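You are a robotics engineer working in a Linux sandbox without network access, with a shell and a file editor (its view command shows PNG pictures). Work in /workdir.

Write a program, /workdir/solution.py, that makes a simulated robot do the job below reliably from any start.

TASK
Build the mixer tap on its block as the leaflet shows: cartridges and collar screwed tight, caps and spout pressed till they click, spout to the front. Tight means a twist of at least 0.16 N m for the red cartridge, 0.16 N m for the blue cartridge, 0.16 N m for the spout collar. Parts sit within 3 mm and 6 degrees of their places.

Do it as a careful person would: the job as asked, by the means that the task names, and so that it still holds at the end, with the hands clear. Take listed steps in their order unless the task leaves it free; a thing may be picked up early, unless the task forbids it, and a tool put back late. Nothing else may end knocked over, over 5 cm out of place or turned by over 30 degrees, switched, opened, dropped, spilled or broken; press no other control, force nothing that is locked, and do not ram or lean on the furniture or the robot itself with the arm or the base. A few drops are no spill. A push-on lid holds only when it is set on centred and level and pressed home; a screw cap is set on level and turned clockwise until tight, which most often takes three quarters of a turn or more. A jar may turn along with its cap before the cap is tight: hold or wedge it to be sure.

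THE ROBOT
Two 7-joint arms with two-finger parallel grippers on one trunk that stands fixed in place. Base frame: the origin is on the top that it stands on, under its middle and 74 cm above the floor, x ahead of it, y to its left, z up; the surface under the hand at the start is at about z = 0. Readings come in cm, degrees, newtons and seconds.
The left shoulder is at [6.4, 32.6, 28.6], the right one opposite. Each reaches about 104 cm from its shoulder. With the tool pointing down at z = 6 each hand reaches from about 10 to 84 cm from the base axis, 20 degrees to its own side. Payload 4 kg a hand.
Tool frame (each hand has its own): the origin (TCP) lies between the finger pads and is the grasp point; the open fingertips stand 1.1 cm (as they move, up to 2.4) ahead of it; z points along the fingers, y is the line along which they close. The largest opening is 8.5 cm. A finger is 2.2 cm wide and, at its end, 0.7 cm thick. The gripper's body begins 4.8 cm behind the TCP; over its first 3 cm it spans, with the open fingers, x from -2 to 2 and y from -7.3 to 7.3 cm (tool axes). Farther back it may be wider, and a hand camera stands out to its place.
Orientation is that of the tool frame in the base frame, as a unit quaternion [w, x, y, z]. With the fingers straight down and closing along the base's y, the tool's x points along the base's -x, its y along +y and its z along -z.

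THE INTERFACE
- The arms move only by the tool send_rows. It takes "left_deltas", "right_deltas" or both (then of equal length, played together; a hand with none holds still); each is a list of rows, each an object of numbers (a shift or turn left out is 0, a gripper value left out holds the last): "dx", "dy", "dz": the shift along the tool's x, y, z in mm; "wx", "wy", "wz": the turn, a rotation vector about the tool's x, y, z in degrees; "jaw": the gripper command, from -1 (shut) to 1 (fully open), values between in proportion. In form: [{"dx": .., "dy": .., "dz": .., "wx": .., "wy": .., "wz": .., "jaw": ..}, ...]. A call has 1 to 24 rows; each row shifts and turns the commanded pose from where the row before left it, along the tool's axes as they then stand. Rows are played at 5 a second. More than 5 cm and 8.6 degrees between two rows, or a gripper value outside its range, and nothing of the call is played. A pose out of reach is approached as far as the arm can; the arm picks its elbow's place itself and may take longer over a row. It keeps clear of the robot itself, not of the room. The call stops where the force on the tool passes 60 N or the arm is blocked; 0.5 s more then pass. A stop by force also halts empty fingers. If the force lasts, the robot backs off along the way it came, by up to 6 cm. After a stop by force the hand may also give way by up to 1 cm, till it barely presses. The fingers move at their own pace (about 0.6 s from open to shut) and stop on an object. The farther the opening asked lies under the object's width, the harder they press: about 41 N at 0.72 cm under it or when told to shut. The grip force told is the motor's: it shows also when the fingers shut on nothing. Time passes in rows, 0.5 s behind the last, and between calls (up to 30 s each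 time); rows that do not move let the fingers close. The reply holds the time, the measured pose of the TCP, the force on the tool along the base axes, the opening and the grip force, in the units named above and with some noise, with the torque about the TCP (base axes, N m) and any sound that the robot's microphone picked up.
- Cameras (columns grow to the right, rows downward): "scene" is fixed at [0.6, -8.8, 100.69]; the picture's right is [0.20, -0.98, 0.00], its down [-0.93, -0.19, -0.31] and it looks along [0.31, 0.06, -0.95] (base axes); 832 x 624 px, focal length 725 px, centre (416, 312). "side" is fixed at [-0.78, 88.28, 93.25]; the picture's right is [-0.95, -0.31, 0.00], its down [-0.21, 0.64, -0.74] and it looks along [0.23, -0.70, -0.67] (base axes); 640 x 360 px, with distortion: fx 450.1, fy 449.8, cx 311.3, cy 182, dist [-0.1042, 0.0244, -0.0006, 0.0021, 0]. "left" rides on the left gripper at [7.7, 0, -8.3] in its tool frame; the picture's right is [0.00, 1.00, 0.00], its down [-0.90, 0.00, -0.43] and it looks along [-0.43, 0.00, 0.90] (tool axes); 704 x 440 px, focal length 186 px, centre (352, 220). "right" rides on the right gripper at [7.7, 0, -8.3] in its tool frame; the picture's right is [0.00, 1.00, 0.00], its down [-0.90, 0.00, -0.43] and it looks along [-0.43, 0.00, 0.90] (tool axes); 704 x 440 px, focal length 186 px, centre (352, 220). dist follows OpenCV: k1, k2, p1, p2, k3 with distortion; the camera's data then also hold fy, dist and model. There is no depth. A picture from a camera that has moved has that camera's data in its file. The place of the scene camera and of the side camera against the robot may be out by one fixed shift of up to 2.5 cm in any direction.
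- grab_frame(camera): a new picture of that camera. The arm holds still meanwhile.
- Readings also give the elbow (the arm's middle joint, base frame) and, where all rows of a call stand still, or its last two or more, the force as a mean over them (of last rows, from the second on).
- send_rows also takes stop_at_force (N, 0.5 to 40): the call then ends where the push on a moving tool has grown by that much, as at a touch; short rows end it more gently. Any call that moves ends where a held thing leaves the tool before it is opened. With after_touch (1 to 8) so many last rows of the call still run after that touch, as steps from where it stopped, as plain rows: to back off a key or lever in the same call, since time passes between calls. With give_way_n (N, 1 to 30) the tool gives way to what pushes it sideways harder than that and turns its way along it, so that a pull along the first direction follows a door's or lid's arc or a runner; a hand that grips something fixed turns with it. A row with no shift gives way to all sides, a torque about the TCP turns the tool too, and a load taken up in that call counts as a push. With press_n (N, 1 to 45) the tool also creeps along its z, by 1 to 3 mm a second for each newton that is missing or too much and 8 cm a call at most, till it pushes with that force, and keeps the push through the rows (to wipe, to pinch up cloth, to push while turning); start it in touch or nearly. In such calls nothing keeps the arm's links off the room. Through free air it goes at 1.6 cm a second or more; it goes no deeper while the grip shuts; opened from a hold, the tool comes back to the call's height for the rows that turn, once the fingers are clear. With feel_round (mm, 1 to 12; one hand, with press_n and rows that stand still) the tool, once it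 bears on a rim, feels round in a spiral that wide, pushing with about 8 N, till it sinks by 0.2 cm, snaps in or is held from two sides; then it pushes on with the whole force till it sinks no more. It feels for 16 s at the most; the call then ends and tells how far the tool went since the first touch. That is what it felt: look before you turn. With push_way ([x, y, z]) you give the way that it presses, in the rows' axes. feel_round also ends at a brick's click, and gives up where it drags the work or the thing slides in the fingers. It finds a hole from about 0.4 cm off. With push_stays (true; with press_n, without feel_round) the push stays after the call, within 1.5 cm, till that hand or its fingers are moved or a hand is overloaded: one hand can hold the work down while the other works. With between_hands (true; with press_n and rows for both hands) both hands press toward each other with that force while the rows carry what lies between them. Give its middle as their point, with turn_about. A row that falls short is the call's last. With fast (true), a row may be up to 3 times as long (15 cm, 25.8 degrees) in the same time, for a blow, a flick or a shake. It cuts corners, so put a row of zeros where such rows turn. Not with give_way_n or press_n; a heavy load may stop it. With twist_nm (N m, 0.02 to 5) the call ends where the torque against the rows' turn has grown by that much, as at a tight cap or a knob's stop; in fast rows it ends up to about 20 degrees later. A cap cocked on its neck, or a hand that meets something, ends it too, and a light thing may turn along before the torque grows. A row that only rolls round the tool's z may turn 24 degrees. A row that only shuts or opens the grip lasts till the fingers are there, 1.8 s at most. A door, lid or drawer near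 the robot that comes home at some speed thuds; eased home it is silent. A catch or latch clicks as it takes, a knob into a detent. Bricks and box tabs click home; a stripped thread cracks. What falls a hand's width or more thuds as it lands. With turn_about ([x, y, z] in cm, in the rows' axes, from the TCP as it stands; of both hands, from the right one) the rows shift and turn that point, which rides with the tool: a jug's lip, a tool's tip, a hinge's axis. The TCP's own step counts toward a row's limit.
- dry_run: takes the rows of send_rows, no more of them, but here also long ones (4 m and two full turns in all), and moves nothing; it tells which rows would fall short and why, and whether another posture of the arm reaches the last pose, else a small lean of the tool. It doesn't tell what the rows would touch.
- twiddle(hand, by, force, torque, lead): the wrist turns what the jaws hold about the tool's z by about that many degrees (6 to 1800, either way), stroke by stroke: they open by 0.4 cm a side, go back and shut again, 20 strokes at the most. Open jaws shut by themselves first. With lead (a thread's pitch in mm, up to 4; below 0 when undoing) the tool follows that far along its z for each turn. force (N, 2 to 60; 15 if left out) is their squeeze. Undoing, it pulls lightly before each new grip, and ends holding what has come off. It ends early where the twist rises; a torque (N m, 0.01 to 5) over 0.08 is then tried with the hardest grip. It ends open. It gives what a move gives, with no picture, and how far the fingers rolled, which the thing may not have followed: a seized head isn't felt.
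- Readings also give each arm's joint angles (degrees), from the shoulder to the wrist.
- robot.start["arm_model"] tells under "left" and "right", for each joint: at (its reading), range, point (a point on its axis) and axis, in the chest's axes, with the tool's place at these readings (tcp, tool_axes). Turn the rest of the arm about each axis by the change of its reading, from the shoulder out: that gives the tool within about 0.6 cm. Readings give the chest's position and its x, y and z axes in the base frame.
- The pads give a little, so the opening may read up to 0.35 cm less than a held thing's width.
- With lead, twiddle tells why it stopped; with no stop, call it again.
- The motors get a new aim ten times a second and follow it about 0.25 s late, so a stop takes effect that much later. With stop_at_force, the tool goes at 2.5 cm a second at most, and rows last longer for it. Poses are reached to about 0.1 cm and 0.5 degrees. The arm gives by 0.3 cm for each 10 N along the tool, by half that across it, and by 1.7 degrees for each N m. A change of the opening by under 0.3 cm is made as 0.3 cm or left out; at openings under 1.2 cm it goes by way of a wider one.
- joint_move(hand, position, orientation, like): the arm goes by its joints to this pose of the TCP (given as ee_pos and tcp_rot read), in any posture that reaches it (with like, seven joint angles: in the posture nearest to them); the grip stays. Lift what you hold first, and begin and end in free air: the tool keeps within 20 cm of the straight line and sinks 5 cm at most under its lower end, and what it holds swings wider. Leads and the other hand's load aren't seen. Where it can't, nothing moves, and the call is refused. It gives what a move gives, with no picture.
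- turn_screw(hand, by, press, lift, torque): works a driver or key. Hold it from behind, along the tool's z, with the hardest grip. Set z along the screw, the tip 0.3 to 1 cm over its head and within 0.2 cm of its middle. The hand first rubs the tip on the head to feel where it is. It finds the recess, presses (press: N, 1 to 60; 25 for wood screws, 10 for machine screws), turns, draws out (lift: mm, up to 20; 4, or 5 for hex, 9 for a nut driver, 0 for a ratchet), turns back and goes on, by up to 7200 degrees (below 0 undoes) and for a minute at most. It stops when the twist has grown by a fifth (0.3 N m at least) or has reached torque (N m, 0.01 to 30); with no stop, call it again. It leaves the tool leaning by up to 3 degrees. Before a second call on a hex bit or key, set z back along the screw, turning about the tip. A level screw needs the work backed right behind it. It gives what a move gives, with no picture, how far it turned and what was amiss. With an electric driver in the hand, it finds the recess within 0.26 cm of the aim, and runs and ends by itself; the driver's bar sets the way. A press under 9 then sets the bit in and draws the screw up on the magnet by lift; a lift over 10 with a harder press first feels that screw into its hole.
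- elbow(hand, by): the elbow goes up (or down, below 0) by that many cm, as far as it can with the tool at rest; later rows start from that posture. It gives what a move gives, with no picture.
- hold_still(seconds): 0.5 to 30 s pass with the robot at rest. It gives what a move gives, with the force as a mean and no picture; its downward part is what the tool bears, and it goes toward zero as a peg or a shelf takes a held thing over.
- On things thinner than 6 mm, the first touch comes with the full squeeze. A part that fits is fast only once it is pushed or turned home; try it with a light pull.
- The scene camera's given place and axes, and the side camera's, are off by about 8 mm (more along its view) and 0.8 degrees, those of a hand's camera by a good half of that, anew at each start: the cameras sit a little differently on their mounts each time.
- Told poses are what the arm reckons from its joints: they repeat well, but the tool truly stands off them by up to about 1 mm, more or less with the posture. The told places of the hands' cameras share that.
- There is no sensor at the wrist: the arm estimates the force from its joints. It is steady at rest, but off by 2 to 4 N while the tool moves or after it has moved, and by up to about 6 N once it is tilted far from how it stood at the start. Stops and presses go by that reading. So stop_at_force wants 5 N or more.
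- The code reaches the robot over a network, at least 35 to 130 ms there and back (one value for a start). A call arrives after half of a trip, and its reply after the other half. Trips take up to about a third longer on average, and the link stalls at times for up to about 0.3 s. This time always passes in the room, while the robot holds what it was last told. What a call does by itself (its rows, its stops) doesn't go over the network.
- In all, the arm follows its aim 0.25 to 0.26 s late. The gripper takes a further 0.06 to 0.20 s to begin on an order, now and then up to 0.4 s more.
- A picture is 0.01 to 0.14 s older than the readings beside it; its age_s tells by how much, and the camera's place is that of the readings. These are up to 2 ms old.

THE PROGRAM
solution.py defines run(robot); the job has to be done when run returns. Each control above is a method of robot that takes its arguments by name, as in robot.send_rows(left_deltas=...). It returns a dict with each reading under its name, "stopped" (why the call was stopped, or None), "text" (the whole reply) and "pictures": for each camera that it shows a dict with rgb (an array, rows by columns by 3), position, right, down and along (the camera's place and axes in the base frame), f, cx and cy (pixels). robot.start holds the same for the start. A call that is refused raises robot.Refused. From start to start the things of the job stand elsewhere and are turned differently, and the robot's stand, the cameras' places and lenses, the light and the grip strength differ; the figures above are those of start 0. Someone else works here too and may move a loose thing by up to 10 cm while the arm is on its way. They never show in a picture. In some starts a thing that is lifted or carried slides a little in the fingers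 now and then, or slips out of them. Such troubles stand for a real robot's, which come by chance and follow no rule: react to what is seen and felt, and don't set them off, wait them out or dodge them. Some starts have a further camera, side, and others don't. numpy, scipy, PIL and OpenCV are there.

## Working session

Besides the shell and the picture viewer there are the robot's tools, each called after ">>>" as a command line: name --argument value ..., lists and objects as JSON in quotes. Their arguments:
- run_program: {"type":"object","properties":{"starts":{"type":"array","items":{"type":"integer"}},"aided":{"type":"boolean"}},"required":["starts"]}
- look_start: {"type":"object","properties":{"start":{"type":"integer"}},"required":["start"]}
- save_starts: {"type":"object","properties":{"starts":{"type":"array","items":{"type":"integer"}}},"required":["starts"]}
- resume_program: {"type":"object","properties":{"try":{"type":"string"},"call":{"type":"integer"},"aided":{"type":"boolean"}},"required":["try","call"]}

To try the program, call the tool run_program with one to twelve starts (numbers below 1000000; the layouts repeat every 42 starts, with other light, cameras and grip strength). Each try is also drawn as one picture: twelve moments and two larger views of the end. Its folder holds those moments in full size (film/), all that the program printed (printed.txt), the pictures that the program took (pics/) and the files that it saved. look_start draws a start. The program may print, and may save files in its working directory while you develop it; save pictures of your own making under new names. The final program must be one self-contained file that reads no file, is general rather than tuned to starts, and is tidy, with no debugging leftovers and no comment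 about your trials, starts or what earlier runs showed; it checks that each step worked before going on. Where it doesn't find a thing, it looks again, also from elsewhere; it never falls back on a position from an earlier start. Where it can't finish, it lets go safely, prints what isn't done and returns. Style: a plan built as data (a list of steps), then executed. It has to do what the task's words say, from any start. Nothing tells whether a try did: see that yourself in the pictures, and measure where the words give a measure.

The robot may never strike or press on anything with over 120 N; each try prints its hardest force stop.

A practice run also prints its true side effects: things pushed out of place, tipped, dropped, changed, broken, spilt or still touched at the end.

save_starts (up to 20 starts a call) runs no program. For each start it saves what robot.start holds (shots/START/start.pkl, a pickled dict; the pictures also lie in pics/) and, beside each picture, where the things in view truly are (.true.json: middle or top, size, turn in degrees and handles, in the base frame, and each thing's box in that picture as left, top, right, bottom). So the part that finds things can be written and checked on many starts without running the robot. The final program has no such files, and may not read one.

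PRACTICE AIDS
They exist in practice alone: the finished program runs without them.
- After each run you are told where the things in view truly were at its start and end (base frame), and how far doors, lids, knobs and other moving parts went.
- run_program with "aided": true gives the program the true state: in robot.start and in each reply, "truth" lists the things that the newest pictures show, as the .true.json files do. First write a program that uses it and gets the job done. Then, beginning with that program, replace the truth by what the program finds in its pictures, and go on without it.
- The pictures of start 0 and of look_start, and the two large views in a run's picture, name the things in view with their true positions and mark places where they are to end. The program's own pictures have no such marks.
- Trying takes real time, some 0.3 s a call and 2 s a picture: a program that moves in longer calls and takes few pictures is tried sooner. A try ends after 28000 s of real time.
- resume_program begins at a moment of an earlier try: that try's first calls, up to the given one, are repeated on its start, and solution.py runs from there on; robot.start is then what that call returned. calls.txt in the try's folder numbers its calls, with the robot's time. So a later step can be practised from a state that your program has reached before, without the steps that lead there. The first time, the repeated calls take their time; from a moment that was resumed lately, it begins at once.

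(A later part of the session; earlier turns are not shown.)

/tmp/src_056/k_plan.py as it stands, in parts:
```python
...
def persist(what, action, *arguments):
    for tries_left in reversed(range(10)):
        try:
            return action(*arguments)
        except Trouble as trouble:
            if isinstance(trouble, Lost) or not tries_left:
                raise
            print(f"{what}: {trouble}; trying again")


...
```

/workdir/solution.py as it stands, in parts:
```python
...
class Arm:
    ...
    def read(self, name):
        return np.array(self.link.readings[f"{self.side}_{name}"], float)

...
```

```bash
cd /workdir && cat src/i_handle.py
```

```text
# ----------------------------------------------------------------------------------------------
# Taking parts up and setting them down
# ----------------------------------------------------------------------------------------------

def take(bench, part, grip):
    arm, kind = grip.arm, part.kind
    bench.grips_tried.append(grip.tool)
    bench.go(arm, grip.tool.shifted(grip.way))
    arm.jaws(grip.opening)
    view, screens = arm.look(), near(backdrop(bench, but=part), part.middle, 12)
    shift, clear = sighted(kind, part.pose, view, screens)
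    if clear < 0.12:
        shift, clear = sighted(kind, part.pose, view, [])
    shift = shift * (kind is not SPOUT)
    if clear < 0.12 or norm(shift) > 0.4:
        part.merit = 0.0
        bench.misses.append(replace(part))
        raise Trouble(f"the {kind.name} is not where it was seen")
    grip.tool, part.pose = grip.tool.shifted(0.5 * shift), part.pose.shifted(0.5 * shift)
    if arm.feel(grip.tool, 0.35) and norm(arm.pose.p - grip.tool.p) > 0.15:
        raise Trouble(f"the fingers met something beside the {kind.name}")
    arm.shut_on(kind)
    if not arm.gripping or abs(arm.opening - kind.width) > 0.4:
        arm.jaws(grip.opening)
        bench.misses.append(replace(part))
        raise Trouble(f"the fingers did not shut on the {kind.name}")
    arm.load, part.held = part, True
    arm.hold = grip.hold.shifted(arm.pose.inverse()(grip.tool.p) * [1, 0, 1])
    unhindered(arm.nudge(max(kind.headroom, 4.5) * unit(grip.way), 1.0))
    if not arm.gripping:
        raise Trouble(f"the {kind.name} has slipped")


def sighted(kind, pose, view, screens):
    """By how much a view shows a part shifted on the level, and how clearly it shows it there."""
    shifts = grid(0.9, 0.07)
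    scores = scan(kind.pieces, [view], pose.p[None], pose.R[None], shifts, screens, 0.15)[0]
    shift = shifts[(scores * np.where(norm(shifts) < 0.25, 1.4, 1)).argmax()]
    found = refine(kind.pieces, pose.shifted(shift), [view], (0.2, 0.2, 0, 0, 0, 0), screens, (1.5, 1, 1))
    return found.p - pose.p, agreement(kind.pieces, found, [view], screens)


def foot(arm):
    return (arm.pose @ arm.hold).p[2]


def lower_to(arm, z, slack):
    """Lowers the part till its foot is within the slack of this height; feels for the way where it is held up."""
    arm.feel_down(foot(arm) - z, 0.25)
    for width in (3, 6):
        if foot(arm) > z + slack:
            arm.press(8, 2, feel_round=width)
            arm.feel_down(foot(arm) - z)
    if foot(arm) > z + slack:
        raise Trouble(f"the {arm.load.kind.name} does not go into its place")


def stem_in(arm, z):
    """Lowers the spout's foot to this height in the mouth under it. The spout swings easily between the fingers,
    so the mouth is sought by light touches along that line."""
    over, across = arm.aim, arm.aim.R[:, 1]
    for y, x in itertools.product((0, 0.25, -0.25), sorted(np.linspace(-1.2, 1.2, 11), key=abs)):
        swung = x * np.cross(across, UP)
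        unhindered(arm.home_in(over.shifted(swung + y * across)))
        arm.feel_down(foot(arm) - z + 0.15)
        if foot(arm) < z:
            return arm.nudge(-swung, 0.1, stop_at_force=10)
        arm.rise(over.p[2] - arm.pose.p[2])
    raise Trouble("the spout's stem does not find its way in")


def let_go(arm, pose, fitted=False):
    """Opens the fingers a little and draws them up and off the part, which ends in this pose."""
    part = arm.load
    arm.jaws(max(part.kind.width + 0.8, arm.opening))
    arm.load, part.held, part.pose, part.fitted = None, False, pose, fitted
    if part.kind is SPOUT and arm.aim.axis[2] > -0.9:
        unhindered(arm.nudge(-5 * arm.aim.axis, 1.5))
    arm.rise(part.kind.headroom + 0.3)
    arm.jaws(NARROW)


def spare_places(bench, part, takers):
    """Free places, other than the part's own, from which one of these arms can take it straight from above; the best first."""
    station = middle_of(bench.mats)
    half = norm(bench.mats[0].p - station.p) + MAT.half[1]
    places = station([[x, y, 0] for x in np.arange(-24, 14, 2.0) for y in np.arange(-half, half, 2.0)])
    solids = [solid for solid in bench.solids(but=part) if not is_ground(solid)]
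    room = np.min([solid.distance(places + 1.5 * UP) for solid in solids] + [norm(places - blot) - 2 for blot in bench.blots]
                  + [norm(places - part.middle)], axis=0)
    leeway = np.min([solid.distance(places + 14 * UP) for solid in solids if solid.corners()[:, 2].max() > 13], axis=0)
    edge = np.min([np.abs(replace(slab, low=-50, high=50).distance(places)) for slab in bench.surfaces[:2]], axis=0)
    reach = np.min([np.abs(norm((places - arm.shoulder)[:, :2]) - 45) for arm in takers], axis=0)
    order = np.argsort(reach / 8 - np.minimum(room, 8) - np.minimum(leeway, 16) / 2)
    return [at_height(places[k], bench.floor(places[k])) for k in order if room[k] > 5 and edge[k] > 3.2 and reach[k] < 19]


def spout_landings(bench, arm, hold, places, tilt, solids):
    """Poses of the tool in which the spout is laid flat, or is stood in its holder if it is held by the stem."""
    if tilt:
        balls, obstacles = load_balls(SPOUT.pieces), [solid for solid in solids if not is_ground(solid)]
        for place, yaw, side in itertools.product(places[:60:3], range(0, 360, 30), (90, -90)):
            pose = Pose(place + 1.2 * UP, turn(UP, yaw) @ turn(X, side)) @ offset(0, 0, -np.mean(FALLEN_SPOUT.band))
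            tool, spout = pose @ hold.inverse(), carried(balls, pose)
            if (tool.axis[2] < -0.5 and gaps(spout, obstacles).min() > 1.5 and gaps(spout, solids).min() > 0
                    and hand_gaps([tool], hand_balls(SPOUT.width + 0.8), solids)[0] > 0.05 and can_leave(bench, arm, tool, solids)):
                yield tool
    elif hold.inverse()(PADS)[0] < 0.15 or hold.axis[2] < -0.9:
        for spin in sorted(range(-160, 181, 20), key=abs):
            tool = bench.mats[1] @ offset(*HOLDER_PLACE) @ level((0, 0), 180 + spin) @ hold.inverse()
            if all(can_leave(bench, arm, tool.shifted(-back * tool.axis), solids) for back in (0, 5)):
                yield tool


def landing(bench, arm, part, hold, places, tilt):
    """The pose of the tool in which a part so held is set down to rest with this tilt at one of the places, or None."""
    kind, solids = part.kind, bench.solids(arm, but=part)
    if kind is SPOUT:
        return next(spout_landings(bench, arm, hold, places, tilt, solids), None)
    upright = np.degrees(np.arctan2(hold.axis[0], -hold.axis[2]))
    balls = hand_balls(kind.width + 0.8)
    for lean in (tilt,) if tilt else range(0, kind.lean + 1, 10):
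        pitch = upright - (np.copysign(lean, upright) if tilt else np.clip(upright, -lean, lean))
        turns = [tool_axes(yaw, pitch) for yaw in range(0, 360, 20)]
        rise = underside(kind, turns[0] @ hold.R) + 0.05
        tools = [Pose(rise * UP - R @ hold(kind.height / 2 * UP), R) for R in turns]
        fall = max(0.1 - (carried(balls, tools[0]) @ [0, 0, 1, -1]).min(), 0)
        if fall > (0.5 if tilt else 0) or abs(pitch) > 72:
            continue
        tools = [tool.shifted(fall * UP) for tool in tools]
        for place in places[:60:3]:
            room = np.min([hand_gaps(tools, balls, [solid for solid in near(solids, place, 40) if not is_ground(solid)], place + z * UP) for z in (0, 4, 9)], axis=0)
            for k in np.argsort(-np.minimum(room, 4), kind="stable"):
                tool = tools[k].shifted(place)
                if room[k] > 1.5 and can_leave(bench, arm, tool, solids) and hand_gaps([tool], balls, solids)[0] > 0.05:
                    return tool


def set_down(bench, arm, takers):
    """Stands the part in the hand on a spare place, or else lays it there."""
    part, places = arm.load, spare_places(bench, arm.load, takers)
    tool = next(filter(None, (landing(bench, arm, part, arm.hold, places, tilt) for tilt in (0, 90, 180))), None)
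    if tool is None:
        raise NoWay(f"there is no place for the {part.kind.name}")
    pose = tool @ arm.hold
    if part.kind is SPOUT and pose.axis[2] > 0.5:
        bench.go(arm, tool.shifted((HOLDER.high + 2) * UP))
        stem_in(arm, MAT.high + 1.5)
        arm.feel_down(foot(arm) - MAT.high)
        return let_go(arm, pose)
    bench.go(arm, tool.shifted((part.kind.headroom - 1) * UP))
    arm.feel(tool.shifted(-0.05 * UP), 0.3)
    middle = pose(part.kind.height / 2 * UP)
    part.merit = max(part.merit, 2 * SURE)
    let_go(arm, Pose(at_height(middle, bench.floor(middle)), swing(pose.axis, UP) @ pose.R) if pose.axis[2] > 0.5 else pose)


def best_grip(bench, part, pitches, for_fitting, suits):
    """A grip by the nearest arm that has a good one."""
    grips = []
    for arm in bench.by_distance(part.middle):
        grips += filter(None, [choose_grip(bench, arm, part, pitches, for_fitting, lambda hold: suits(arm, hold))])
        if grips and grips[-1].cost < 1.8:
            break
    return min(grips, key=lambda grip: grip.cost, default=None)


def rearrange(bench, part, takers):
    """Moves a part that lies or stands badly to a spare place, upright if it can; else moves a neighbour away."""
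    places = spare_places(bench, part, takers)
    others = [other for other in bench.loose if other is not part and other.kind is not SPOUT and other.merit > FAIR and around(part.middle, 9)(other.middle)]
    for each in [part] + sorted(others, key=lambda other: norm(other.middle - part.middle) / min(other.merit, SURE))[:3]:
        pitches = [pitch for pitch in range(-170, 181, 10) if abs(abs(pitch) - each.tilt) < 46]
        for tilt in (0, 90, 180) if each.tilt > 150 else (0, 90) if each.tilt > 60 else () if each.kind is SPOUT else (0,):
            grip = best_grip(bench, each, pitches, False, lambda arm, hold: landing(bench, arm, each, hold, places, tilt))
            if grip:
                take(bench, each, grip)
                return set_down(bench, grip.arm, takers)
    raise Trouble(f"there is no way to take the {part.kind.name}")


def straight_hold(kind):
    _, tool = min(ways_to_hold(kind, (0,), True), key=lambda way: way[0])
    return (level((0, 0), kind.spins[0]) @ tool).inverse()


def fetch(bench, step):
    """Returns the arm that has taken the step's part so that it can fit it."""
    takers = [arm for arm in bench.working if seats(bench, arm, step, straight_hold(step.kind))] or bench.working
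    for _ in range(6):
        part = locate(bench, step.kind)
        grip = part.tilt < 3 and best_grip(bench, part, step.pitches, True, lambda arm, hold: seats(bench, arm, step, hold))
        if grip:
            take(bench, part, grip)
            return grip.arm
        rearrange(bench, part, takers)
    raise Trouble(f"the {step.part} can't be taken as it has to be")


def retake(bench, arm, step, z):
    """Takes a part up again that has fallen onto its socket."""
    hold = straight_hold(step.kind)
    for spin in seats(bench, arm, step, hold)[:1]:
        part = Part(step.kind, step.place(arm, spin, z))
        try:
            take(bench, part, Grip(arm, part.pose @ hold.inverse(), hold, step.kind.width + 1.3, step.kind.headroom * UP, 0))
        finally:
            bench.parts += [part] if part.held else []
    return arm.load is not None
```

```bash
cd /workdir && cat src/d_parts.py; cat dev/off.sh; cat dev/mk.sh
```

```text
# ----------------------------------------------------------------------------------------------
# The parts. Each shape stands on the origin of its frame.
# ----------------------------------------------------------------------------------------------

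ANY = tuple(range(0, 360, 10))
STEM, BEND = 11.0, 5.17     # the length of the spout's stem and the radius of its arch
ARCH = np.array([BEND, 0, STEM])


@dataclass(eq=False)
class Kind:
    name: str
    count: int
    pieces: list
    paint: str            # the colour of its first piece
    height: float
    width: float          # the opening with which the fingers hold it
    band: tuple           # the heights between which they hold it
    reversible: bool = False
    spins: tuple = ANY
    contrast: float = 1.0
    tilts: tuple = (32, 48, 90)     # at which it may lean or lie

    @property
    def round(self):
        return len(self.spins) > 4

    @property
    def squeeze(self):
        """By how much the opening asked lies under its width."""
        return 0.22 * self.width if "seal" in self.name else 0.8

    @property
    def headroom(self):
        """How far the fingers rise from their hold to be clear of it."""
        return max(3.5, self.height - self.band[0] + 1.8)

    @property
    def lean(self):
        """From how far off upright it falls back onto its foot."""
        return 0 if self.height > 2 else 30 if self.round else 10

    @property
    def radius(self):
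        return max(norm(piece.frame(piece.high * UP)[:2]) + piece.radius * abs(piece.frame.axis[2]) for piece in self.pieces)


def spout_pieces(radius=0.92):
    arch = [[BEND - BEND * np.cos(a), 0, STEM + BEND * np.sin(a)] for a in np.linspace(0, np.pi, 11)]
    return [Tube(radius, 3.0, STEM, 0, ""), Tube(radius, 0, 3.0, 0, ""), *(rod(a, b, radius) for a, b in zip(arch, arch[1:])),
            Tube(radius, 9.55, STEM, 0, "", offset(2 * BEND)), Tube(1.08, 8.0, 9.55, 0, "low high", offset(2 * BEND))]


def handle_pieces():
    ways = [heading(a) for a in range(0, 360, 90)]
    return [Tube(1.1, 0, 1.8, 0.4), *(rod(1.1 * way + 0.9 * UP, 2.25 * way + 0.9 * UP, 0.32, "", 0.6) for way in ways),
            *(rod(2.25 * way + 0.9 * UP, 2.72 * way + 0.9 * UP, 0.49, "low high", 0.4) for way in ways)]


FILTER = [Tube(0.94, 0.89, 1.18), Tube(0.94, 0.02, 0.31), Tube(0.85, 0.31, 0.89, 0, "")]
CARTRIDGE = [Tube(1.23, 2.33, 2.86), Tube(0.93, 0, 0.95), Tube(1.51, 0.95, 2.33), Tube(0.36, 2.86, 5.87)]
SHROUD = [Tube(1.8, 5.15, 5.42, 0, "high"), Tube(0.46, 5.58, 5.6, 0, "high"), Tube(2.03, 0.3, 5.15, 0, "", shows=0.45),
          Tube(2.2, 0, 0.3, 1.8, "low", shows=0.55)]
CAP = [Tube(1.025, 0, 1.0, crown=0.25), Tube(0.43, 0, 0.01, 0, "low")]
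COLLAR = [Tube(2.1, 1.4, 1.9, 1.0, "high"), Tube(2.1, 0, 1.4, 1.65, "low", shows=0.5)]
KINDS = {kind.name: kind for kind in (
    Kind("inlet filter", 2, FILTER, "light", 1.2, 1.9, (0.5, 1.2), True, contrast=0.88),
    Kind("valve seal", 2, [Tube(0.94, 0, 0.99, 0.38)], "black", 1.0, 1.9, (0.39, 1.0), True),
    Kind("red cartridge", 1, CARTRIDGE, "red", 5.9, 3.05, (1.1, 2.3), tilts=(14, 90, 107)),
    Kind("blue cartridge", 1, CARTRIDGE, "blue", 5.9, 3.05, (1.1, 2.3), tilts=(14, 90, 107)),
    Kind("chrome shroud", 2, SHROUD, "grey", 5.6, 4.1, (2.6, 5.1), contrast=0.75, tilts=(14, 90)),
    Kind("cross handle", 2, handle_pieces(), "grey", 1.8, 3.35, (0.25, 1.4), True, (45, 135, 225, 315), 0.72, (14, 27)),
    Kind("red index cap", 1, CAP, "red", 1.3, 2.1, (0.3, 1.1)),
    Kind("blue index cap", 1, CAP, "blue", 1.3, 2.1, (0.3, 1.1)),
    Kind("spout seal", 1, [Tube(1.2, 0, 0.99, 0.54)], "orange", 1.0, 2.4, (0.39, 1.0), True),
    Kind("spout bush", 1, [Tube(1.21, 0, 1.59, 0.9)], "light", 1.6, 2.4, (0.7, 1.6), True),
    Kind("spout collar", 1, COLLAR, "grey", 1.9, 4.1, (0.8, 1.9)),
)}
SPOUT = KINDS["spout"] = Kind("spout", 1, spout_pieces(), "grey", 17.1, 1.85, (10.7, 13.0), False, (0,))
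FALLEN_SPOUT = replace(SPOUT, band=(8.4, 10.2), spins=(90, 270))
FOOT = Tube(0.9, 0, 0.5, 0, "low")
HOLDER, HOLDER_PLACE = Tube(1.35, 0.0, 3.0, 0.95), (11.5, -6.0, MAT.high)
CUPS = [Tube(1.4, 0.0, 0.9, 1.02, frame=offset(-3.5, y, MAT.high)) for y in (-5.5, 5.5)]


@dataclass(eq=False)
class Part:
    kind: Kind
    pose: Pose
    merit: float = 0.0
    held: bool = False
    fitted: bool = False

    @property
    def pieces(self):
        return placed(self.kind.pieces, self.pose)

    @property
    def middle(self):
        return self.pose(self.kind.height / 2 * UP)

    @property
    def tilt(self):
        return angle_between(self.pose.axis, UP)
cd /workdir; (python3 dev/offline.py $1 > /tmp/a.txt 2>&1 & python3 dev/offline.py $2 > /tmp/b.txt 2>&1; wait; cat /tmp/a.txt /tmp/b.txt | grep -v "~^\|^^\|\^\^" | cut -c1-500 | tail -45)
cd /workdir; cat src/*.py dev/logger.py "$@" > solution.py; python3 -c "import ast;ast.parse(open('solution.py').read())"
```

```bash
cd /workdir && sed -n 1,60p src/j_fit.py; ls runs | tail -8; grep -n -i "handle" runs/*056*352*/printed.txt | cut -c1-200 | head -40
```

```text
# ----------------------------------------------------------------------------------------------
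# Fitting parts
# ----------------------------------------------------------------------------------------------

LEAD, TIGHT = 1.5, 0.35     # the threads' pitch in mm, and the twist in N m that they are given
FORCES = (8, 18, 28, 37, 45, 52)


@dataclass
class Step:
    part: str
    socket: str
    fit: callable
    enter: float          # the height of the part's foot as it first meets what it goes into or onto,
    rests: float          # when it has gone as far as it goes by itself,
    home: float           # and when it is in place
    spins: tuple = ANY    # the turns against the block in which it may end
    pitches: tuple = (0,)

    def __str__(self):
        return f"{self.part} ({self.socket} socket)"

    @property
    def kind(self):
        return KINDS[self.part]

    @property
    def top(self):
        """The height at which the fingertips bear on the fitted part, or on the rim above it."""
        return max(self.home + (2.72 if self.kind.pieces is CARTRIDGE else self.kind.height), SOCKETS[self.socket][2])

    def place(self, arm, spin, z):
        return arm.block @ Pose(at_height(SOCKETS[self.socket], z), turn(UP, spin))

    def deepest(self, hold):
        """How low the part's foot can be brought before the fingertips would meet the socket's rim."""
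        tips = hold.inverse()([[x, 0, tip_reach(self.kind.width)] for x in (-1.1, 1.1)])[:, 2].min()
        return max(self.home, SOCKETS[self.socket][2] + 0.1 - tips) if self.kind.width < 3.4 else self.home


def seats(bench, arm, step, hold):
    """The turns in which the arm has room to fit a part so held. For a thread: the turns of a whole stroke, in order."""
    low, balls, rim = step.deepest(hold), hand_balls(step.kind.width + 2), arm.block(SOCKETS[step.socket])
    solids = [solid for solid in bench.solids(arm) if isinstance(solid, Slab) or not around(rim, 3)(solid.frame.p)]
    tools = [step.place(arm, spin, low) @ hold.inverse() for spin in step.spins]
    found = []
    for spin, tool, room in zip(step.spins, tools, hand_gaps(tools, balls, near(solids, rim, 40))):
        angles = arm.posture(tool)
        if angles is None or angles[2] and step.fit is screw_on:
            continue
        if (room > 0.3 and arm.posture(tool.shifted((step.enter - low + 7) * UP)) is not None
                and gaps(arm_balls(arm, angles, WRIST), solids).min() > 1):
            found.append((angles[6], spin, room))
    if step.fit is not screw_on:
        return [spin for _, spin, _ in sorted(found, key=lambda seat: abs(seat[0] - arm.angles[6]) / 90 + abs(seat[0]) / 120 - min(seat[2], 2))]
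    found.sort()
    strokes = [found[k:k + count] for count in range(16, 5, -1) for k in range(len(found) - count + 1)
               if found[k + count - 1][0] - found[k][0] < 10 * count - 5]
055_start255
055_start514
056_start339
056_start341
056_start342
056_start350
056_start351
056_start352
1:cross handle (blue socket): the fingers did not shut on the cross handle; trying again
2:cross handle (blue socket): the fingers did not shut on the cross handle; trying again
3:cross handle (blue socket): the fingers did not shut on the cross handle; trying again
4:cross handle (blue socket): the fingers did not shut on the cross handle; trying again
5:cross handle (blue socket): the fingers did not shut on the cross handle; trying again
6:cross handle (blue socket): the fingers did not shut on the cross handle; trying again
```

```bash
cd /workdir && ls runs/056_start352 | head; sed -n 1,40p dev/logger.py; grep -n "def shut_on" -A14 src/e_arm.py
```

```text
calls.txt
film
film.png
info.pkl
log.txt
pics
printed.txt
solution.py
truth.json
views.pkl

import time, json, pickle, os
np.set_printoptions(precision=2,suppress=True,linewidth=200)
_log=open('log.txt','w')
def log(*a): print(*a,file=_log,flush=True)
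_call=Link.call; _n=[0]; VIEWS=[]; TAG=['']; LINK=[None]
def _logged(s,control,**k):
    LINK[0]=s; t=time.time()
    try: r=_call(s,control,**k)
    except Trouble as e:
        _n[0]+=1; log(_n[0],'REFUSED',str(e)[:300],{a:np.round(v,2).tolist() for a,v in k.items() if a in('position','orientation','like')},s.readings[k.get('hand','left')+'_joint angles']); raise
    _n[0]+=1
    h=k.get('hand') or k.get('camera') or ('left' if 'left_deltas' in k else 'right')
    if control=='grab_frame':
        p=r['pictures'][h]; d={a:v for a,v in p.items() if a!='rgb'}; d['cam']=h; d['tag']=TAG[0]; d['n']=_n[0]; d['truth']=r.get('truth')
        d['file']=sorted((f for f in os.listdir('pics') if f.endswith(h+'.png')),key=lambda f:int(f.split('_')[0]))[-1]
        if h in('left','right'):
            L=s.readings; d['tool']=(np.array(L[h+'_ee_pos']),Rotation.from_quat(np.roll(L[h+'_tcp_rot'],-1)).as_matrix()); d['opening']=L[h+'_opening']
        VIEWS.append(d); pickle.dump(VIEWS,open('views.pkl','wb')); log(_n[0],'pic',TAG[0],d['file'])
    elif control=='dry_run': log(_n[0],'dry',r['text'][:200].replace('\n',' | '))
    else:
        extra=[l for l in r['text'].split('\n') if not l.startswith(('t:','left_','right_','chest','stops so far','hardest press','stopped')) and 'allow a turn' not in l]
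        o={a:v for a,v in k.items() if a not in('hand','left_deltas','right_deltas','position','orientation','like')}
        log(_n[0],h[0],control[:5],o or '','t',r['t'],r[h+'_ee_pos'],'F',r[h+'_contact_force'],'Tz',r[h+'_torque'][2],'o',r[h+'_opening'],round(r[h+'_grasp_force']),*(['q',np.round(r[h+'_joint angles']).astype(int)] if control=='joint_move' else []),(r['stopped'] or '').replace('; the commanded pose is now the measured one',''),*extra)
    return r
Link.call=_logged
def base_calls(n): _n[0]=n
191:    def shut_on(self, kind):
192-        """Fingers that start late get the order twice."""
193-        for _ in range(2):
194-            if not self.gripping:
195-                self.jaws(kind.width - kind.squeeze)
196-
197-    def look(self):
198-        picture = self.link.call("grab_frame", camera=self.side)["pictures"][self.side]
199-        return View(picture, self.pose, self.opening, self.mount)
```

```bash
cd /workdir && grep -n -i "cross handle" runs/056_start352/log.txt | cut -c1-260 | head -30; L=$(grep -n -i "take.*cross handle" runs/056_start352/log.txt | sed -n 2p | cut -d: -f1); sed -n "$L,$((L+60))p" runs/056_start352/log.txt | cut -c1-200
```

```text
623:STEP cross handle red t 1093.7 cpu 75
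633:take cross handle left [40.63 13.6   1.9 ] tilt 0 tool 0 hold [0.   0.   2.59] cost 0.2 | true None
637:545 pic take cross handle 599_left.png
644:551 pic over cross handle 605_left.png
663:566 pic after cross handle 621_left.png
664:  FITTED cross handle None socket [34.02 -7.72]
665:STEP cross handle blue t 1139.6 cpu 78
675:REARRANGE cross handle
676:take cross handle right [ 17.7  -36.61   1.9 ] tilt 0 tool 30 hold [0.41 0.   3.01] cost 2.4 | true None
681:579 pic take cross handle 634_right.png
686:TROUBLE in take : the fingers did not shut on the cross handle
687:STEP cross handle blue t 1185.8 cpu 85
699:REARRANGE cross handle
700:take cross handle right [ 18.02 -36.54   1.9 ] tilt 0 tool 30 hold [0.41 0.   3.01] cost 2.4 | true None
704:596 pic take cross handle 652_right.png
709:TROUBLE in take : the fingers did not shut on the cross handle
710:STEP cross handle blue t 1228.6 cpu 92
810:REARRANGE cross handle
811:take cross handle right [ 18.21 -36.86   1.9 ] tilt 0 tool 30 hold [-0.41  0.    3.01] cost 2.6 | true None
816:693 pic take cross handle 752_right.png
822:TROUBLE in take : the fingers did not shut on the cross handle
823:STEP cross handle blue t 1438.1 cpu 119
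833:REARRANGE cross handle
834:take cross handle right [ 18.27 -37.42   1.9 ] tilt 0 tool 30 hold [-0.41 -0.    3.01] cost 2.9 | true None
839:710 pic take cross handle 770_right.png
845:TROUBLE in take : the fingers did not shut on the cross handle
846:STEP cross handle blue t 1483.5 cpu 125
863:REARRANGE cross handle
864:take cross handle right [ 18.84 -37.2    1.9 ] tilt 0 tool 30 hold [0.41 0.   3.01] cost 3.0 | true None
868:733 pic take cross handle 793_right.png
545 pic take cross handle 599_left.png
  sighted [-0.01  0.04] 0.36
546 l send_ {'stop_at_force': 7} t 1113.6 [40.61, 13.59, 3.6] F [-0.4, -1.2, 2.7] Tz 0.29 o 4.64 0 
547 l send_  t 1115.2 [40.6, 13.59, 3.6] F [-0.4, -1.3, 2.4] Tz 0.29 o 3.35 32 
548 l send_  t 1116.8 [40.61, 13.61, 8.08] F [-1.5, -0.8, -3.5] Tz -0.13 o 3.35 32 
549 l send_  t 1117.7 [40.59, 13.64, 12.61] F [-1.0, -3.3, -0.4] Tz -0.05 o 3.35 32 
550 l joint  t 1119.7 [33.97, -7.79, 17.81] F [-0.6, -1.3, 0.6] Tz 0.12 o 3.35 32 q [54 32 -2 88  1 60 38] 
551 pic over cross handle 605_left.png
  true in hand None
552 l send_ {'stop_at_force': 14} t 1121.6 [34.09, -7.71, 15.26] F [0.9, -2.3, 2.1] Tz 0.17 o 3.35 32 
553 l send_  t 1122.4 [33.95, -7.71, 15.25] F [0.9, -2.7, 2.2] Tz 0.16 o 3.35 32 
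554 l send_  t 1123.2 [33.96, -7.7, 15.26] F [0.8, -2.7, 2.2] Tz 0.17 o 3.35 31 
555 l send_  t 1124.3 [34.05, -7.79, 15.33] F [-1.1, -2.2, -0.5] Tz 0.02 o 3.35 32 
556 l send_  t 1125.1 [34.07, -7.68, 15.29] F [-0.6, -1.9, 0.1] Tz 0.05 o 3.35 32 
  lined up; spins 4
557 l send_ {'stop_at_force': 7} t 1128.4 [34.05, -7.7, 12.17] F [-0.9, -3.4, 1.3] Tz 0.25 o 3.35 32 
  lowered to 9.57 asked 9.55
558 l send_  t 1129.6 [34.05, -7.7, 12.18] F [-0.5, -3.3, 1.6] Tz 0.23 o 4.13 0 
559 l send_  t 1130.8 [33.98, -7.69, 16.06] F [0.8, -1.5, -1.9] Tz -0.09 o 4.13 0 
560 l send_  t 1131.9 [34.0, -7.69, 16.05] F [0.7, -1.5, -1.9] Tz -0.09 o 1.51 0 
561 l send_  t 1133.2 [34.0, -7.69, 16.05] F [0.8, -1.5, -1.9] Tz -0.09 o 1.24 0 
562 l send_ {'stop_at_force': 14} t 1134.3 [34.01, -7.72, 15.35] F [0.7, -1.1, 1.3] Tz 0.21 o 1.24 0 
563 l send_ {'stop_at_force': 7} t 1136.5 [34.03, -7.7, 13.76] F [-2.3, 0.7, 6.2] Tz 0.22 o 1.24 0 
564 l send_ {'press_n': 8, 'push_way': [0.0, 0.0, 1.0]} t 1138.4 [34.04, -7.71, 13.76] F [-2.5, 1.1, 8.2] Tz 0.23 o 1.24 0 
565 l send_  t 1139.6 [34.02, -7.73, 17.79] F [-0.3, -2.9, -1.9] Tz -0.3 o 1.24 0 
  pressed top True
566 pic after cross handle 621_left.png
  FITTED cross handle None socket [34.02 -7.72]
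STEP cross handle blue t 1139.6 cpu 78
567 l joint  t 1143.1 [47.09, 32.94, 21.85] F [-1.1, -1.3, -0.1] Tz 0.01 o 1.24 0 q [ -1  19  -2 101   1  60  19] 
568 l joint  t 1146.3 [24.34, 59.26, 24.0] F [2.8, -3.0, 1.5] Tz -0.04 o 1.24 0 q [-51   6   5 113  -1  60   1] 
569 r joint  t 1154.0 [18.69, -49.05, 12.16] F [-0.2, -0.6, 0.6] Tz -0.06 o 1.49 0 q [-109   18  -67  142   29   34  138] 
570 pic inspect 17.8 -36.6 625_right.png
571 r joint  t 1158.3 [22.71, -46.06, 15.19] F [-0.7, -0.7, -1.6] Tz -0.01 o 1.49 0 q [-44   2  -6 139   1  39 117] 
572 pic inspect 17.8 -36.6 627_right.png
573 r joint  t 1162.0 [26.29, -30.09, 12.22] F [-1.2, 0.7, 0.0] Tz -0.08 o 1.49 0 q [-48  18 -67 142  30  35 137] 
574 pic inspect 17.8 -36.6 629_right.png
stock 574 4s blots 2
REARRANGE cross handle
take cross handle right [ 17.7  -36.61   1.9 ] tilt 0 tool 30 hold [0.41 0.   3.01] cost 2.4 | true None
575 r send_  t 1169.1 [26.33, -30.11, 13.34] F [-0.6, -0.3, -0.1] Tz -0.06 o 1.49 0 
576 r joint  t 1176.7 [18.86, -36.44, 13.37] F [-1.1, -0.1, 0.0] Tz -0.07 o 1.49 0 q [ -3  19  -1 134   7  56   6] 
577 r send_  t 1178.2 [18.8, -36.48, 7.32] F [-0.7, -0.7, 0.2] Tz -0.08 o 1.49 0 
578 r send_  t 1179.2 [18.8, -36.47, 7.33] F [-0.7, -0.6, 0.1] Tz -0.07 o 4.67 0 
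579 pic take cross handle 634_right.png
  sighted [0.02 0.01] 0.21
580 r send_ {'stop_at_force': 7} t 1182.3 [18.8, -36.44, 3.78] F [-1.8, -0.1, 0.1] Tz 0.08 o 4.67 0 
581 r send_  t 1183.7 [18.52, -36.47, 4.08] F [-5.3, -1.3, 8.2] Tz 0.06 o 2.4 7 
582 r send_  t 1185.8 [18.53, -36.46, 4.22] F [-1.1, 0.1, -0.5] Tz -0.06 o 4.67 0 
TROUBLE in take : the fingers did not shut on the cross handle
STEP cross handle blue t 1185.8 cpu 85
583 r send_  t 1187.8 [18.81, -36.39, 13.13] F [-0.8, -0.4, -1.4] Tz -0.05 o 4.67 0 
584 r send_  t 1189.1 [18.82, -36.39, 13.11] F [-0.8, -0.4, -1.3] Tz -0.06 o 1.49 0 
585 r send_  t 1190.1 [18.81, -36.43, 13.66] F [-1.1, -0.3, -1.0] Tz -0.14 o 1.49 0 
586 r joint  t 1198.2 [25.87, -40.38, 13.67] F [-0.2, -0.2, 1.6] Tz 0.07 o 1.49 0 q [ -18    5    3  141    0   35 -139] 
587 r send_  t 1199.1 [25.81, -40.38, 12.18] F [0.4, -1.0, 1.4] Tz 0.05 o 1.49 0 
588 pic inspect 17.7 -36.6 644_right.png
589 r joint  t 1201.9 [25.21, -27.09, 12.19] F [-0.1, -1.3, 0.1] Tz -0.06 o 1.49 0 q [  14    6   -3  144    1   30 -118] 
590 pic inspect 17.7 -36.6 646_right.png
591 r joint  t 1207.5 [24.23, -27.19, 13.49] F [-1.3, -0.2, -0.9] Tz 0.06 o 1.49 0 q [  68   18   55  135  -10   49 -145] 
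592 pic inspect 17.7 -36.6 648_right.png
```

```bash
cd /workdir && sed -i 's/for tries_left in reversed(range(10)):/for tries_left in reversed(range(15)):/' src/k_plan.py && cat src/*.py > solution.py && python3 dev/tidy.py; python3 -c "import ast;ast.parse(open('solution.py').read())"; grep -n -i -E "truth|open\(|pickle|debug|trial|start [0-9]|run 0|\blog\(|TODO" solution.py | cut -c1-160; sed -n 1,30p solution.py; cp solution.py /tmp/tidy_057.py
```

```text
undefined set()
long lines 24 165
184:        return np.log(self.rgb.astype(np.float32) + 14)
538:        steps = sum(np.clip(np.log((view.colour(a).sum(-1) + 40) / (view.colour(b).sum(-1) + 40)), -0.3, 0.3) * (view.sees(a) & view.sees(b)) for view in vi
550:            r, _, b = np.log(view.colour(points) + 14).T
726:    r, g, b = np.moveaxis(np.log(view.colour(points) + 14), -1, 0)
759:        low, mesh, high = np.log(sample(view.rgb, view.project(points) + moves[:, None, None])[..., 1] + 14.0).T
770:        hole, ring = (np.log(view.colour(pose([r * heading(a) for a in range(0, 360, 45)])) + 14).mean() for r in (0.2, 0.72))
876:            totals[k] += weight * np.log(cv2.GaussianBlur(sample(strength, uv), (0, 0), 0.6 / CELL) + 0.003)
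"""Builds the mixer tap on its block, step by step as the leaflet shows.

Lengths are in cm and angles in degrees, in the robot's base frame unless a name says otherwise.
"""
import itertools
from contextlib import suppress
from dataclasses import dataclass, field, replace

import cv2
import numpy as np
from scipy.optimize import least_squares, linprog
from scipy.spatial.transform import Rotation

cv2.setNumThreads(1)

# ----------------------------------------------------------------------------------------------
# Geometry
# ----------------------------------------------------------------------------------------------

X, Y, UP = np.eye(3)
DOWN = np.diag([-1.0, 1.0, -1.0])


def unit(v):
    v = np.asarray(v, float)
    return v / np.maximum(np.linalg.norm(v, axis=-1, keepdims=True), 1e-9)


def norm(v):
    return np.linalg.norm(v, axis=-1)
```

>>> run_program --starts '[358,359,377,373,340,346]'

```text
start 358: the program ran to its end; ended at 1344 s after 573 calls; force stops 0; side effects: none; picture: runs/057_start358/film.png
truly, at the start (base frame, cm): mixer body middle [23.7, -7.0, 3.6], turned 169.0 degrees; inlet filter middle [34.1, 25.6, 1.6], turned -98.0 degrees; valve seal middle [36.4, 22.1, 1.5], turned -90.0 degrees; chrome shroud middle [15.2, 5.7, 2.0], turned 164.0 degrees; cross handle middle [35.8, 16.7, 1.9], turned -90.0 degrees; inlet filter middle [36.3, -38.7, 1.6], turned -43.0 degrees; valve seal middle [22.2, -33.2, 1.5], turned -109.0 degrees; chrome shroud middle [31.9, -42.4, 3.8], turned -85.0 degrees; cross handle middle [44.3, -25.9, 1.6], turned 94.0 degrees; spout seal middle [46.1, 14.2, 0.5], turned -69.0 degrees; spout bush middle [29.9, 20.5, 1.8], turned -84.0 degrees; red cartridge middle [26.6, 15.8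, 4.0], turned 95.0 degrees; red index cap middle [16.8, 23.7, 1.7], turned -36.0 degrees; blue cartridge middle [31.0, -32.0, 4.0], turned 95.0 degrees; blue index cap middle [25.5, -42.1, 1.7], turned 47.0 degrees; spout collar middle [40.2, 27.1, 2.0], turned 95.0 degrees
truly, at the end (base frame, cm): mixer body middle [23.7, -7.1, 3.6], turned 169.0 degrees; inlet filter middle [32.5, -8.9, 4.6], turned -134.0 degrees; valve seal middle [32.5, -8.8, 5.7], turned -121.0 degrees; chrome shroud middle [-4.0, 13.1, 2.1], turned -22.0 degrees; cross handle middle [35.8, 16.7, 1.9], turned -90.0 degrees; inlet filter middle [14.9, -5.2, 4.6], turned -88.0 degrees; valve seal middle [15.0, -5.2, 5.7], turned -92.0 degrees; chrome shroud middle [32.6, -8.8, 6.8], turned -16.0 degrees; cross handle middle [44.3, -25.9, 1.6], turned 94.0 degrees; spout seal middle [46.1, 14.2, 0.5], turned -69.0 degrees; spout bush middle [29.9, 20.5, 1.8], turned -84.0 degrees; red cartridge middle [32.6, -8.8, 9.3], turned 154.0 degrees; red index cap middle [16.8, 23.7, 1.7], turned -36.0 degrees; blue cartridge middle [14.9, -5.3, 9.3], turned -39.0 degrees; blue index cap middle [25.5, -42.1, 1.7], turned 47.0 degrees; spout collar middle [40.2, 27.1, 2.0], turned 95.0 degrees
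chrome shroud (blue socket): the chrome shroud has slipped; trying again
Stopped: no chrome shroud is to be seen. Not done: chrome shroud (blue socket); cross handle (red socket); cross handle (blue socket); red index cap (red socket); blue index cap (blue socket); spout seal (spout socket); spout bush (spout socket); spout collar (spout socket); spout (spout socket)

start 359: the program ran to its end; ended at 1815 s after 908 calls; force stops 0; side effects: none; picture: runs/057_start359/film.png
truly, at the start (base frame, cm): mixer body middle [28.2, -5.2, 3.6], turned -20.0 degrees; inlet filter middle [31.2, 27.2, 1.6], turned 113.0 degrees; valve seal middle [38.6, 21.5, 1.5], turned 6.0 degrees; chrome shroud middle [40.8, 36.1, 2.0], turned -171.0 degrees; cross handle middle [48.9, 19.1, 1.5], turned 162.0 degrees; inlet filter middle [17.3, -30.9, 1.6], turned 7.0 degrees; valve seal middle [15.4, -34.8, 0.5], turned -146.0 degrees; chrome shroud middle [27.3, -41.4, 3.8], turned -92.0 degrees; cross handle middle [39.1, -36.3, 1.9], turned 131.0 degrees; spout seal middle [49.1, 32.7, 0.5], turned -16.0 degrees; spout bush middle [24.1, 17.3, 1.8], turned -128.0 degrees; red cartridge middle [29.8, 17.0, 4.0], turned 88.0 degrees; red index cap middle [22.7, 28.3, 1.7], turned 88.0 degrees; blue cartridge middle [27.8, -30.9, 4.0], turned 88.0 degrees; blue index cap middle [19.8, -41.6, 1.7], turned 88.0 degrees; spout collar middle [44.7, 26.4, 2.0], turned 88.0 degrees
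truly, at the end (base frame, cm): mixer body middle [28.2, -5.2, 3.6], turned -20.0 degrees; inlet filter middle [19.7, -2.0, 4.6], turned 54.0 degrees; valve seal middle [19.7, -2.1, 5.7], turned -46.0 degrees; chrome shroud middle [36.7, -8.4, 6.8], turned -145.0 degrees; cross handle middle [36.6, -8.3, 10.5], turned -111.0 degrees; inlet filter middle [36.7, -8.3, 4.6], turned 42.0 degrees; valve seal middle [36.6, -8.4, 5.7], turned 82.0 degrees; chrome shroud middle [19.8, -2.0, 6.8], turned -4.0 degrees; cross handle middle [19.8, -2.1, 10.5], turned -20.0 degrees; spout seal middle [28.2, -5.2, 4.5], turned -78.0 degrees; spout bush middle [28.3, -5.2, 5.8], turned -148.0 degrees; red cartridge middle [19.8, -2.1, 9.3], turned 131.0 degrees; red index cap middle [19.8, -2.1, 12.1], turned 75.0 degrees; blue cartridge middle [36.7, -8.3, 9.3], turned -172.0 degrees; blue index cap middle [36.7, -8.3, 12.1], turned 107.0 degrees; spout collar middle [28.2, -5.2, 6.4], turned 151.0 degrees
valve seal (blue socket): the valve seal is not where it was seen; trying again
The tap is built.

start 377: the program ran to its end; ended at 2482 s after 1224 calls; force stops 0; side effects: none; picture: runs/057_start377/film.png
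truly, at the start (base frame, cm): mixer body middle [24.2, -9.8, 3.6], turned -166.0 degrees; inlet filter middle [27.9, 20.2, 1.6], turned 22.0 degrees; valve seal middle [18.0, 26.5, 1.0], turned -90.0 degrees; chrome shroud middle [24.3, 34.2, 2.0], turned -168.0 degrees; cross handle middle [18.2, 14.5, 1.5], turned -4.0 degrees; inlet filter middle [28.7, -45.4, 0.9], turned -179.0 degrees; valve seal middle [29.8, -38.2, 1.5], turned -83.0 degrees; chrome shroud middle [24.7, -48.3, 2.0], turned 1.0 degrees; cross handle middle [49.2, -33.1, 1.9], turned -125.0 degrees; spout seal middle [41.6, 10.3, 0.5], turned -73.0 degrees; spout bush middle [50.5, 21.3, 1.2], turned -91.0 degrees; red cartridge middle [30.5, 15.0, 4.0], turned 94.0 degrees; red index cap middle [22.6, 24.7, 1.7], turned -45.0 degrees; blue cartridge middle [32.0, -28.7, 4.0], turned 92.0 degrees; blue index cap middle [25.9, -38.2, 1.7], turned -121.0 degrees; spout collar middle [44.3, 26.0, 2.0], turned 94.0 degrees
truly, at the end (base frame, cm): mixer body middle [24.2, -9.8, 3.6], turned -166.0 degrees; inlet filter middle [33.0, -7.5, 4.6], turned 5.0 degrees; valve seal middle [32.9, -7.6, 5.7], turned -98.0 degrees; chrome shroud middle [33.0, -7.6, 6.8], turned -140.0 degrees; cross handle middle [15.5, -12.1, 10.5], turned 104.0 degrees; inlet filter middle [15.5, -12.0, 4.6], turned -111.0 degrees; valve seal middle [15.5, -12.1, 5.7], turned 10.0 degrees; chrome shroud middle [15.6, -12.1, 6.8], turned 110.0 degrees; cross handle middle [32.9, -7.5, 10.5], turned -75.0 degrees; spout seal middle [24.2, -9.8, 4.5], turned -103.0 degrees; spout bush middle [24.2, -9.9, 5.8], turned -111.0 degrees; red cartridge middle [32.9, -7.6, 9.3], turned 145.0 degrees; red index cap middle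 [32.9, -7.6, 12.1], turned -70.0 degrees; blue cartridge middle [15.5, -12.1, 9.3], turned -122.0 degrees; blue index cap middle [15.5, -12.1, 12.1], turned 37.0 degrees; spout collar middle [24.2, -9.8, 6.4], turned -172.0 degrees
inlet filter (blue socket): the fingers met something beside the inlet filter; trying again
valve seal (red socket): the valve seal is not where it was seen; trying again
chrome shroud (red socket): the chrome shroud is not where it was seen; trying again
chrome shroud (blue socket): there is no way to take the chrome shroud; trying again
chrome shroud (blue socket): there is no way to take the chrome shroud; trying again
chrome shroud (blue socket): there is no way to take the chrome shroud; trying again
chrome shroud (blue socket): there is no way to take the chrome shroud; trying again
chrome shroud (blue socket): there is no way to take the chrome shroud; trying again
chrome shroud (blue socket): there is no way to take the chrome shroud; trying again
chrome shroud (blue socket): there is no way to take the chrome shroud; trying again
chrome shroud (blue socket): there is no way to take the chrome shroud; trying again
chrome shroud (blue socket): there is no way to take the chrome shroud; trying again
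chrome shroud (blue socket): there is no way to take the chrome shroud; trying again
The tap is built.

start 373: the program ran to its end; ended at 1785 s after 932 calls; force stops 0; side effects: none; picture: runs/057_start373/film.png
truly, at the start (base frame, cm): mixer body middle [23.0, -9.3, 3.6], turned -171.0 degrees; inlet filter middle [34.2, 31.1, 0.9], turned -4.0 degrees; valve seal middle [21.8, 9.1, 0.5], turned 130.0 degrees; chrome shroud middle [39.8, 33.9, 2.0], turned 179.0 degrees; cross handle middle [46.2, 16.6, 1.9], turned 114.0 degrees; inlet filter middle [24.5, -38.3, 1.6], turned -72.0 degrees; valve seal middle [34.8, -30.2, 1.0], turned -107.0 degrees; chrome shroud middle [39.6, -37.5, 3.8], turned -153.0 degrees; cross handle middle [49.6, -40.6, 1.7], turned -85.0 degrees; spout seal middle [32.2, 23.3, 1.5], turned -103.0 degrees; spout bush middle [48.4, 9.1, 1.3], turned -24.0 degrees; red cartridge middle [33.1, 14.4, 4.0], turned 89.0 degrees; red index cap middle [27.1, 27.5, 1.7], turned 124.0 degrees; blue cartridge middle [31.9, -34.5, 4.0], turned 79.0 degrees; blue index cap middle [22.2, -45.7, 1.7], turned 20.0 degrees; spout collar middle [47.7, 24.2, 2.0], turned 89.0 degrees
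truly, at the end (base frame, cm): mixer body middle [23.1, -9.3, 3.6], turned -171.0 degrees; inlet filter middle [14.2, -10.7, 4.6], turned 17.0 degrees; valve seal middle [32.0, -7.9, 5.7], turned 141.0 degrees; chrome shroud middle [14.1, -10.7, 6.8], turned -157.0 degrees; cross handle middle [32.0, -8.0, 10.5], turned 99.0 degrees; inlet filter middle [31.9, -8.0, 4.6], turned -14.0 degrees; valve seal middle [14.2, -10.8, 5.7], turned -38.0 degrees; chrome shroud middle [31.9, -8.0, 6.8], turned -100.0 degrees; cross handle middle [14.2, -10.7, 10.5], turned 98.0 degrees; spout seal middle [23.0, -9.3, 4.5], turned -123.0 degrees; spout bush middle [23.1, -9.4, 5.8], turned -125.0 degrees; red cartridge middle [32.0, -8.0, 9.3], turned -172.0 degrees; red index cap middle [32.0, -8.0, 12.1], turned 92.0 degrees; blue cartridge middle [14.2, -10.7, 9.3], turned -130.0 degrees; blue index cap middle [14.2, -10.7, 12.1], turned -10.0 degrees; spout collar middle [23.1, -9.3, 6.4], turned 179.0 degrees
red cartridge (red socket): the red cartridge has slipped; trying again
The tap is built.

start 340: the program ran to its end; ended at 1683 s after 857 calls; force stops 0; side effects: none; picture: runs/057_start340/film.png
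truly, at the start (base frame, cm): mixer body middle [31.4, -8.4, 3.6], turned -94.0 degrees; inlet filter middle [40.4, 30.7, 0.6], turned -85.0 degrees; valve seal middle [28.1, 29.8, 0.9], turned 179.0 degrees; chrome shroud middle [38.6, 23.5, 3.8], turned 170.0 degrees; cross handle middle [40.5, 15.2, 1.9], turned -89.0 degrees; inlet filter middle [43.9, -36.0, 1.6], turned 68.0 degrees; valve seal middle [21.1, -48.0, 0.5], turned -107.0 degrees; chrome shroud middle [32.9, -39.0, 3.8], turned -1.0 degrees; cross handle middle [52.0, -36.4, 1.7], turned 98.0 degrees; spout seal middle [43.2, 8.9, 0.5], turned -12.0 degrees; spout bush middle [49.8, 16.9, 1.8], turned 116.0 degrees; red cartridge middle [32.5, 14.2, 4.0], turned 91.0 degrees; red index cap middle [25.8, 21.8, 1.7], turned 72.0 degrees; blue cartridge middle [33.4, -33.8, 4.0], turned 91.0 degrees; blue index cap middle [26.0, -44.9, 1.7], turned 91.0 degrees; spout collar middle [46.8, 24.5, 2.0], turned 91.0 degrees
truly, at the end (base frame, cm): mixer body middle [31.4, -8.4, 3.6], turned -94.0 degrees; chrome shroud middle [32.0, 0.5, 6.8], turned 136.0 degrees; cross handle middle [32.0, 0.6, 10.5], turned -94.0 degrees; valve seal middle [32.0, 0.5, 5.7], turned 113.0 degrees; chrome shroud middle [30.7, -17.3, 6.8], turned 45.0 degrees; cross handle middle [30.7, -17.4, 10.5], turned -93.0 degrees; spout seal middle [31.4, -8.4, 4.5], turned -44.0 degrees; spout bush middle [31.4, -8.5, 5.8], turned 82.0 degrees; red cartridge middle [32.0, 0.6, 9.3], turned 156.0 degrees; red index cap middle [32.0, 0.6, 12.1], turned 58.0 degrees; blue cartridge middle [30.7, -17.4, 9.3], turned -82.0 degrees; blue index cap middle [30.7, -17.4, 12.1], turned 157.0 degrees; spout collar middle [31.4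, -8.4, 6.4], turned 77.0 degrees; swan-neck spout middle [26.4, -8.1, 13.8], turned -94.0 degrees; dishcloth middle [14.2, 65.3, 0.3], its own corners [[-1.6, 80.9, 0.3], [-1.3, 50.7, 0.5], [29.1, 50.3, 0.3], [28.8, 80.6, 0.3]], 100% lying open; spout board middle [36.9, -39.2, 2.0], turned -89.0 degrees
inlet filter (red socket): the inlet filter has stayed on the rim; trying again
valve seal (red socket): the valve seal does not go into the bore; trying again
cross handle (blue socket): the fingers did not shut on the cross handle; trying again
The tap is built.

start 346: the program ran to its end; ended at 1733 s after 879 calls; force stops 0; side effects: none; picture: runs/057_start346/film.png
truly, at the start (base frame, cm): mixer body middle [23.4, 11.6, 3.6], turned 173.0 degrees; inlet filter middle [36.9, 41.7, 1.6], turned -27.0 degrees; valve seal middle [28.0, 27.4, 1.5], turned -74.0 degrees; chrome shroud middle [52.7, 45.9, 3.2], turned -24.0 degrees; cross handle middle [42.8, 30.1, 1.9], turned -95.0 degrees; inlet filter middle [48.1, -35.5, 0.6], turned 66.0 degrees; valve seal middle [17.5, -23.7, 0.5], turned -128.0 degrees; chrome shroud middle [46.2, -25.5, 3.8], turned -155.0 degrees; cross handle middle [22.5, -16.3, 1.9], turned -117.0 degrees; spout seal middle [50.4, 33.5, 1.5], turned 5.0 degrees; spout bush middle [41.9, 24.2, 1.3], turned -135.0 degrees; red cartridge middle [34.8, 30.0, 4.0], turned 85.0 degrees; red index cap middle [30.2, 42.9, 1.7], turned 71.0 degrees; blue cartridge middle [30.4, -17.8, 4.0], turned 85.0 degrees; blue index cap middle [22.0, -28.1, 1.7], turned 85.0 degrees; spout collar middle [50.1, 38.6, 2.0], turned 85.0 degrees
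truly, at the end (base frame, cm): mixer body middle [23.4, 11.6, 3.6], turned 173.0 degrees; inlet filter middle [32.3, 10.5, 4.6], turned -91.0 degrees; valve seal middle [32.3, 10.5, 5.7], turned -102.0 degrees; chrome shroud middle [32.4, 10.5, 6.8], turned 98.0 degrees; cross handle middle [32.3, 10.4, 10.5], turned -96.0 degrees; chrome shroud middle [14.5, 12.8, 6.8], turned -92.0 degrees; cross handle middle [14.5, 12.7, 10.5], turned -97.0 degrees; spout seal middle [23.4, 11.6, 4.5], turned -48.0 degrees; spout bush middle [23.5, 11.6, 5.8], turned -172.0 degrees; red cartridge middle [32.3, 10.4, 9.3], turned 123.0 degrees; red index cap middle [32.3, 10.4, 12.1], turned 15.0 degrees; blue index cap middle [14.5, 12.7, 12.1], turned 98.0 degrees; spout collar middle [23.4, 11.6, 6.4], turned 139.0 degrees; swan-neck spout middle [24.0, 16.5, 13.8], turned 173.0 degrees; dishcloth middle [22.1, 82.8, 0.3], its own corners [[8.0, 100.0, 0.3], [5.1, 69.9, 0.5], [35.2, 66.3, 0.3], [38.2, 96.4, 0.3]], 100% lying open; tap parts board middle [38.8, 35.2, 1.0], turned -95.0 degrees
spout (spout socket): the spout has slipped; trying again
The tap is built.
```

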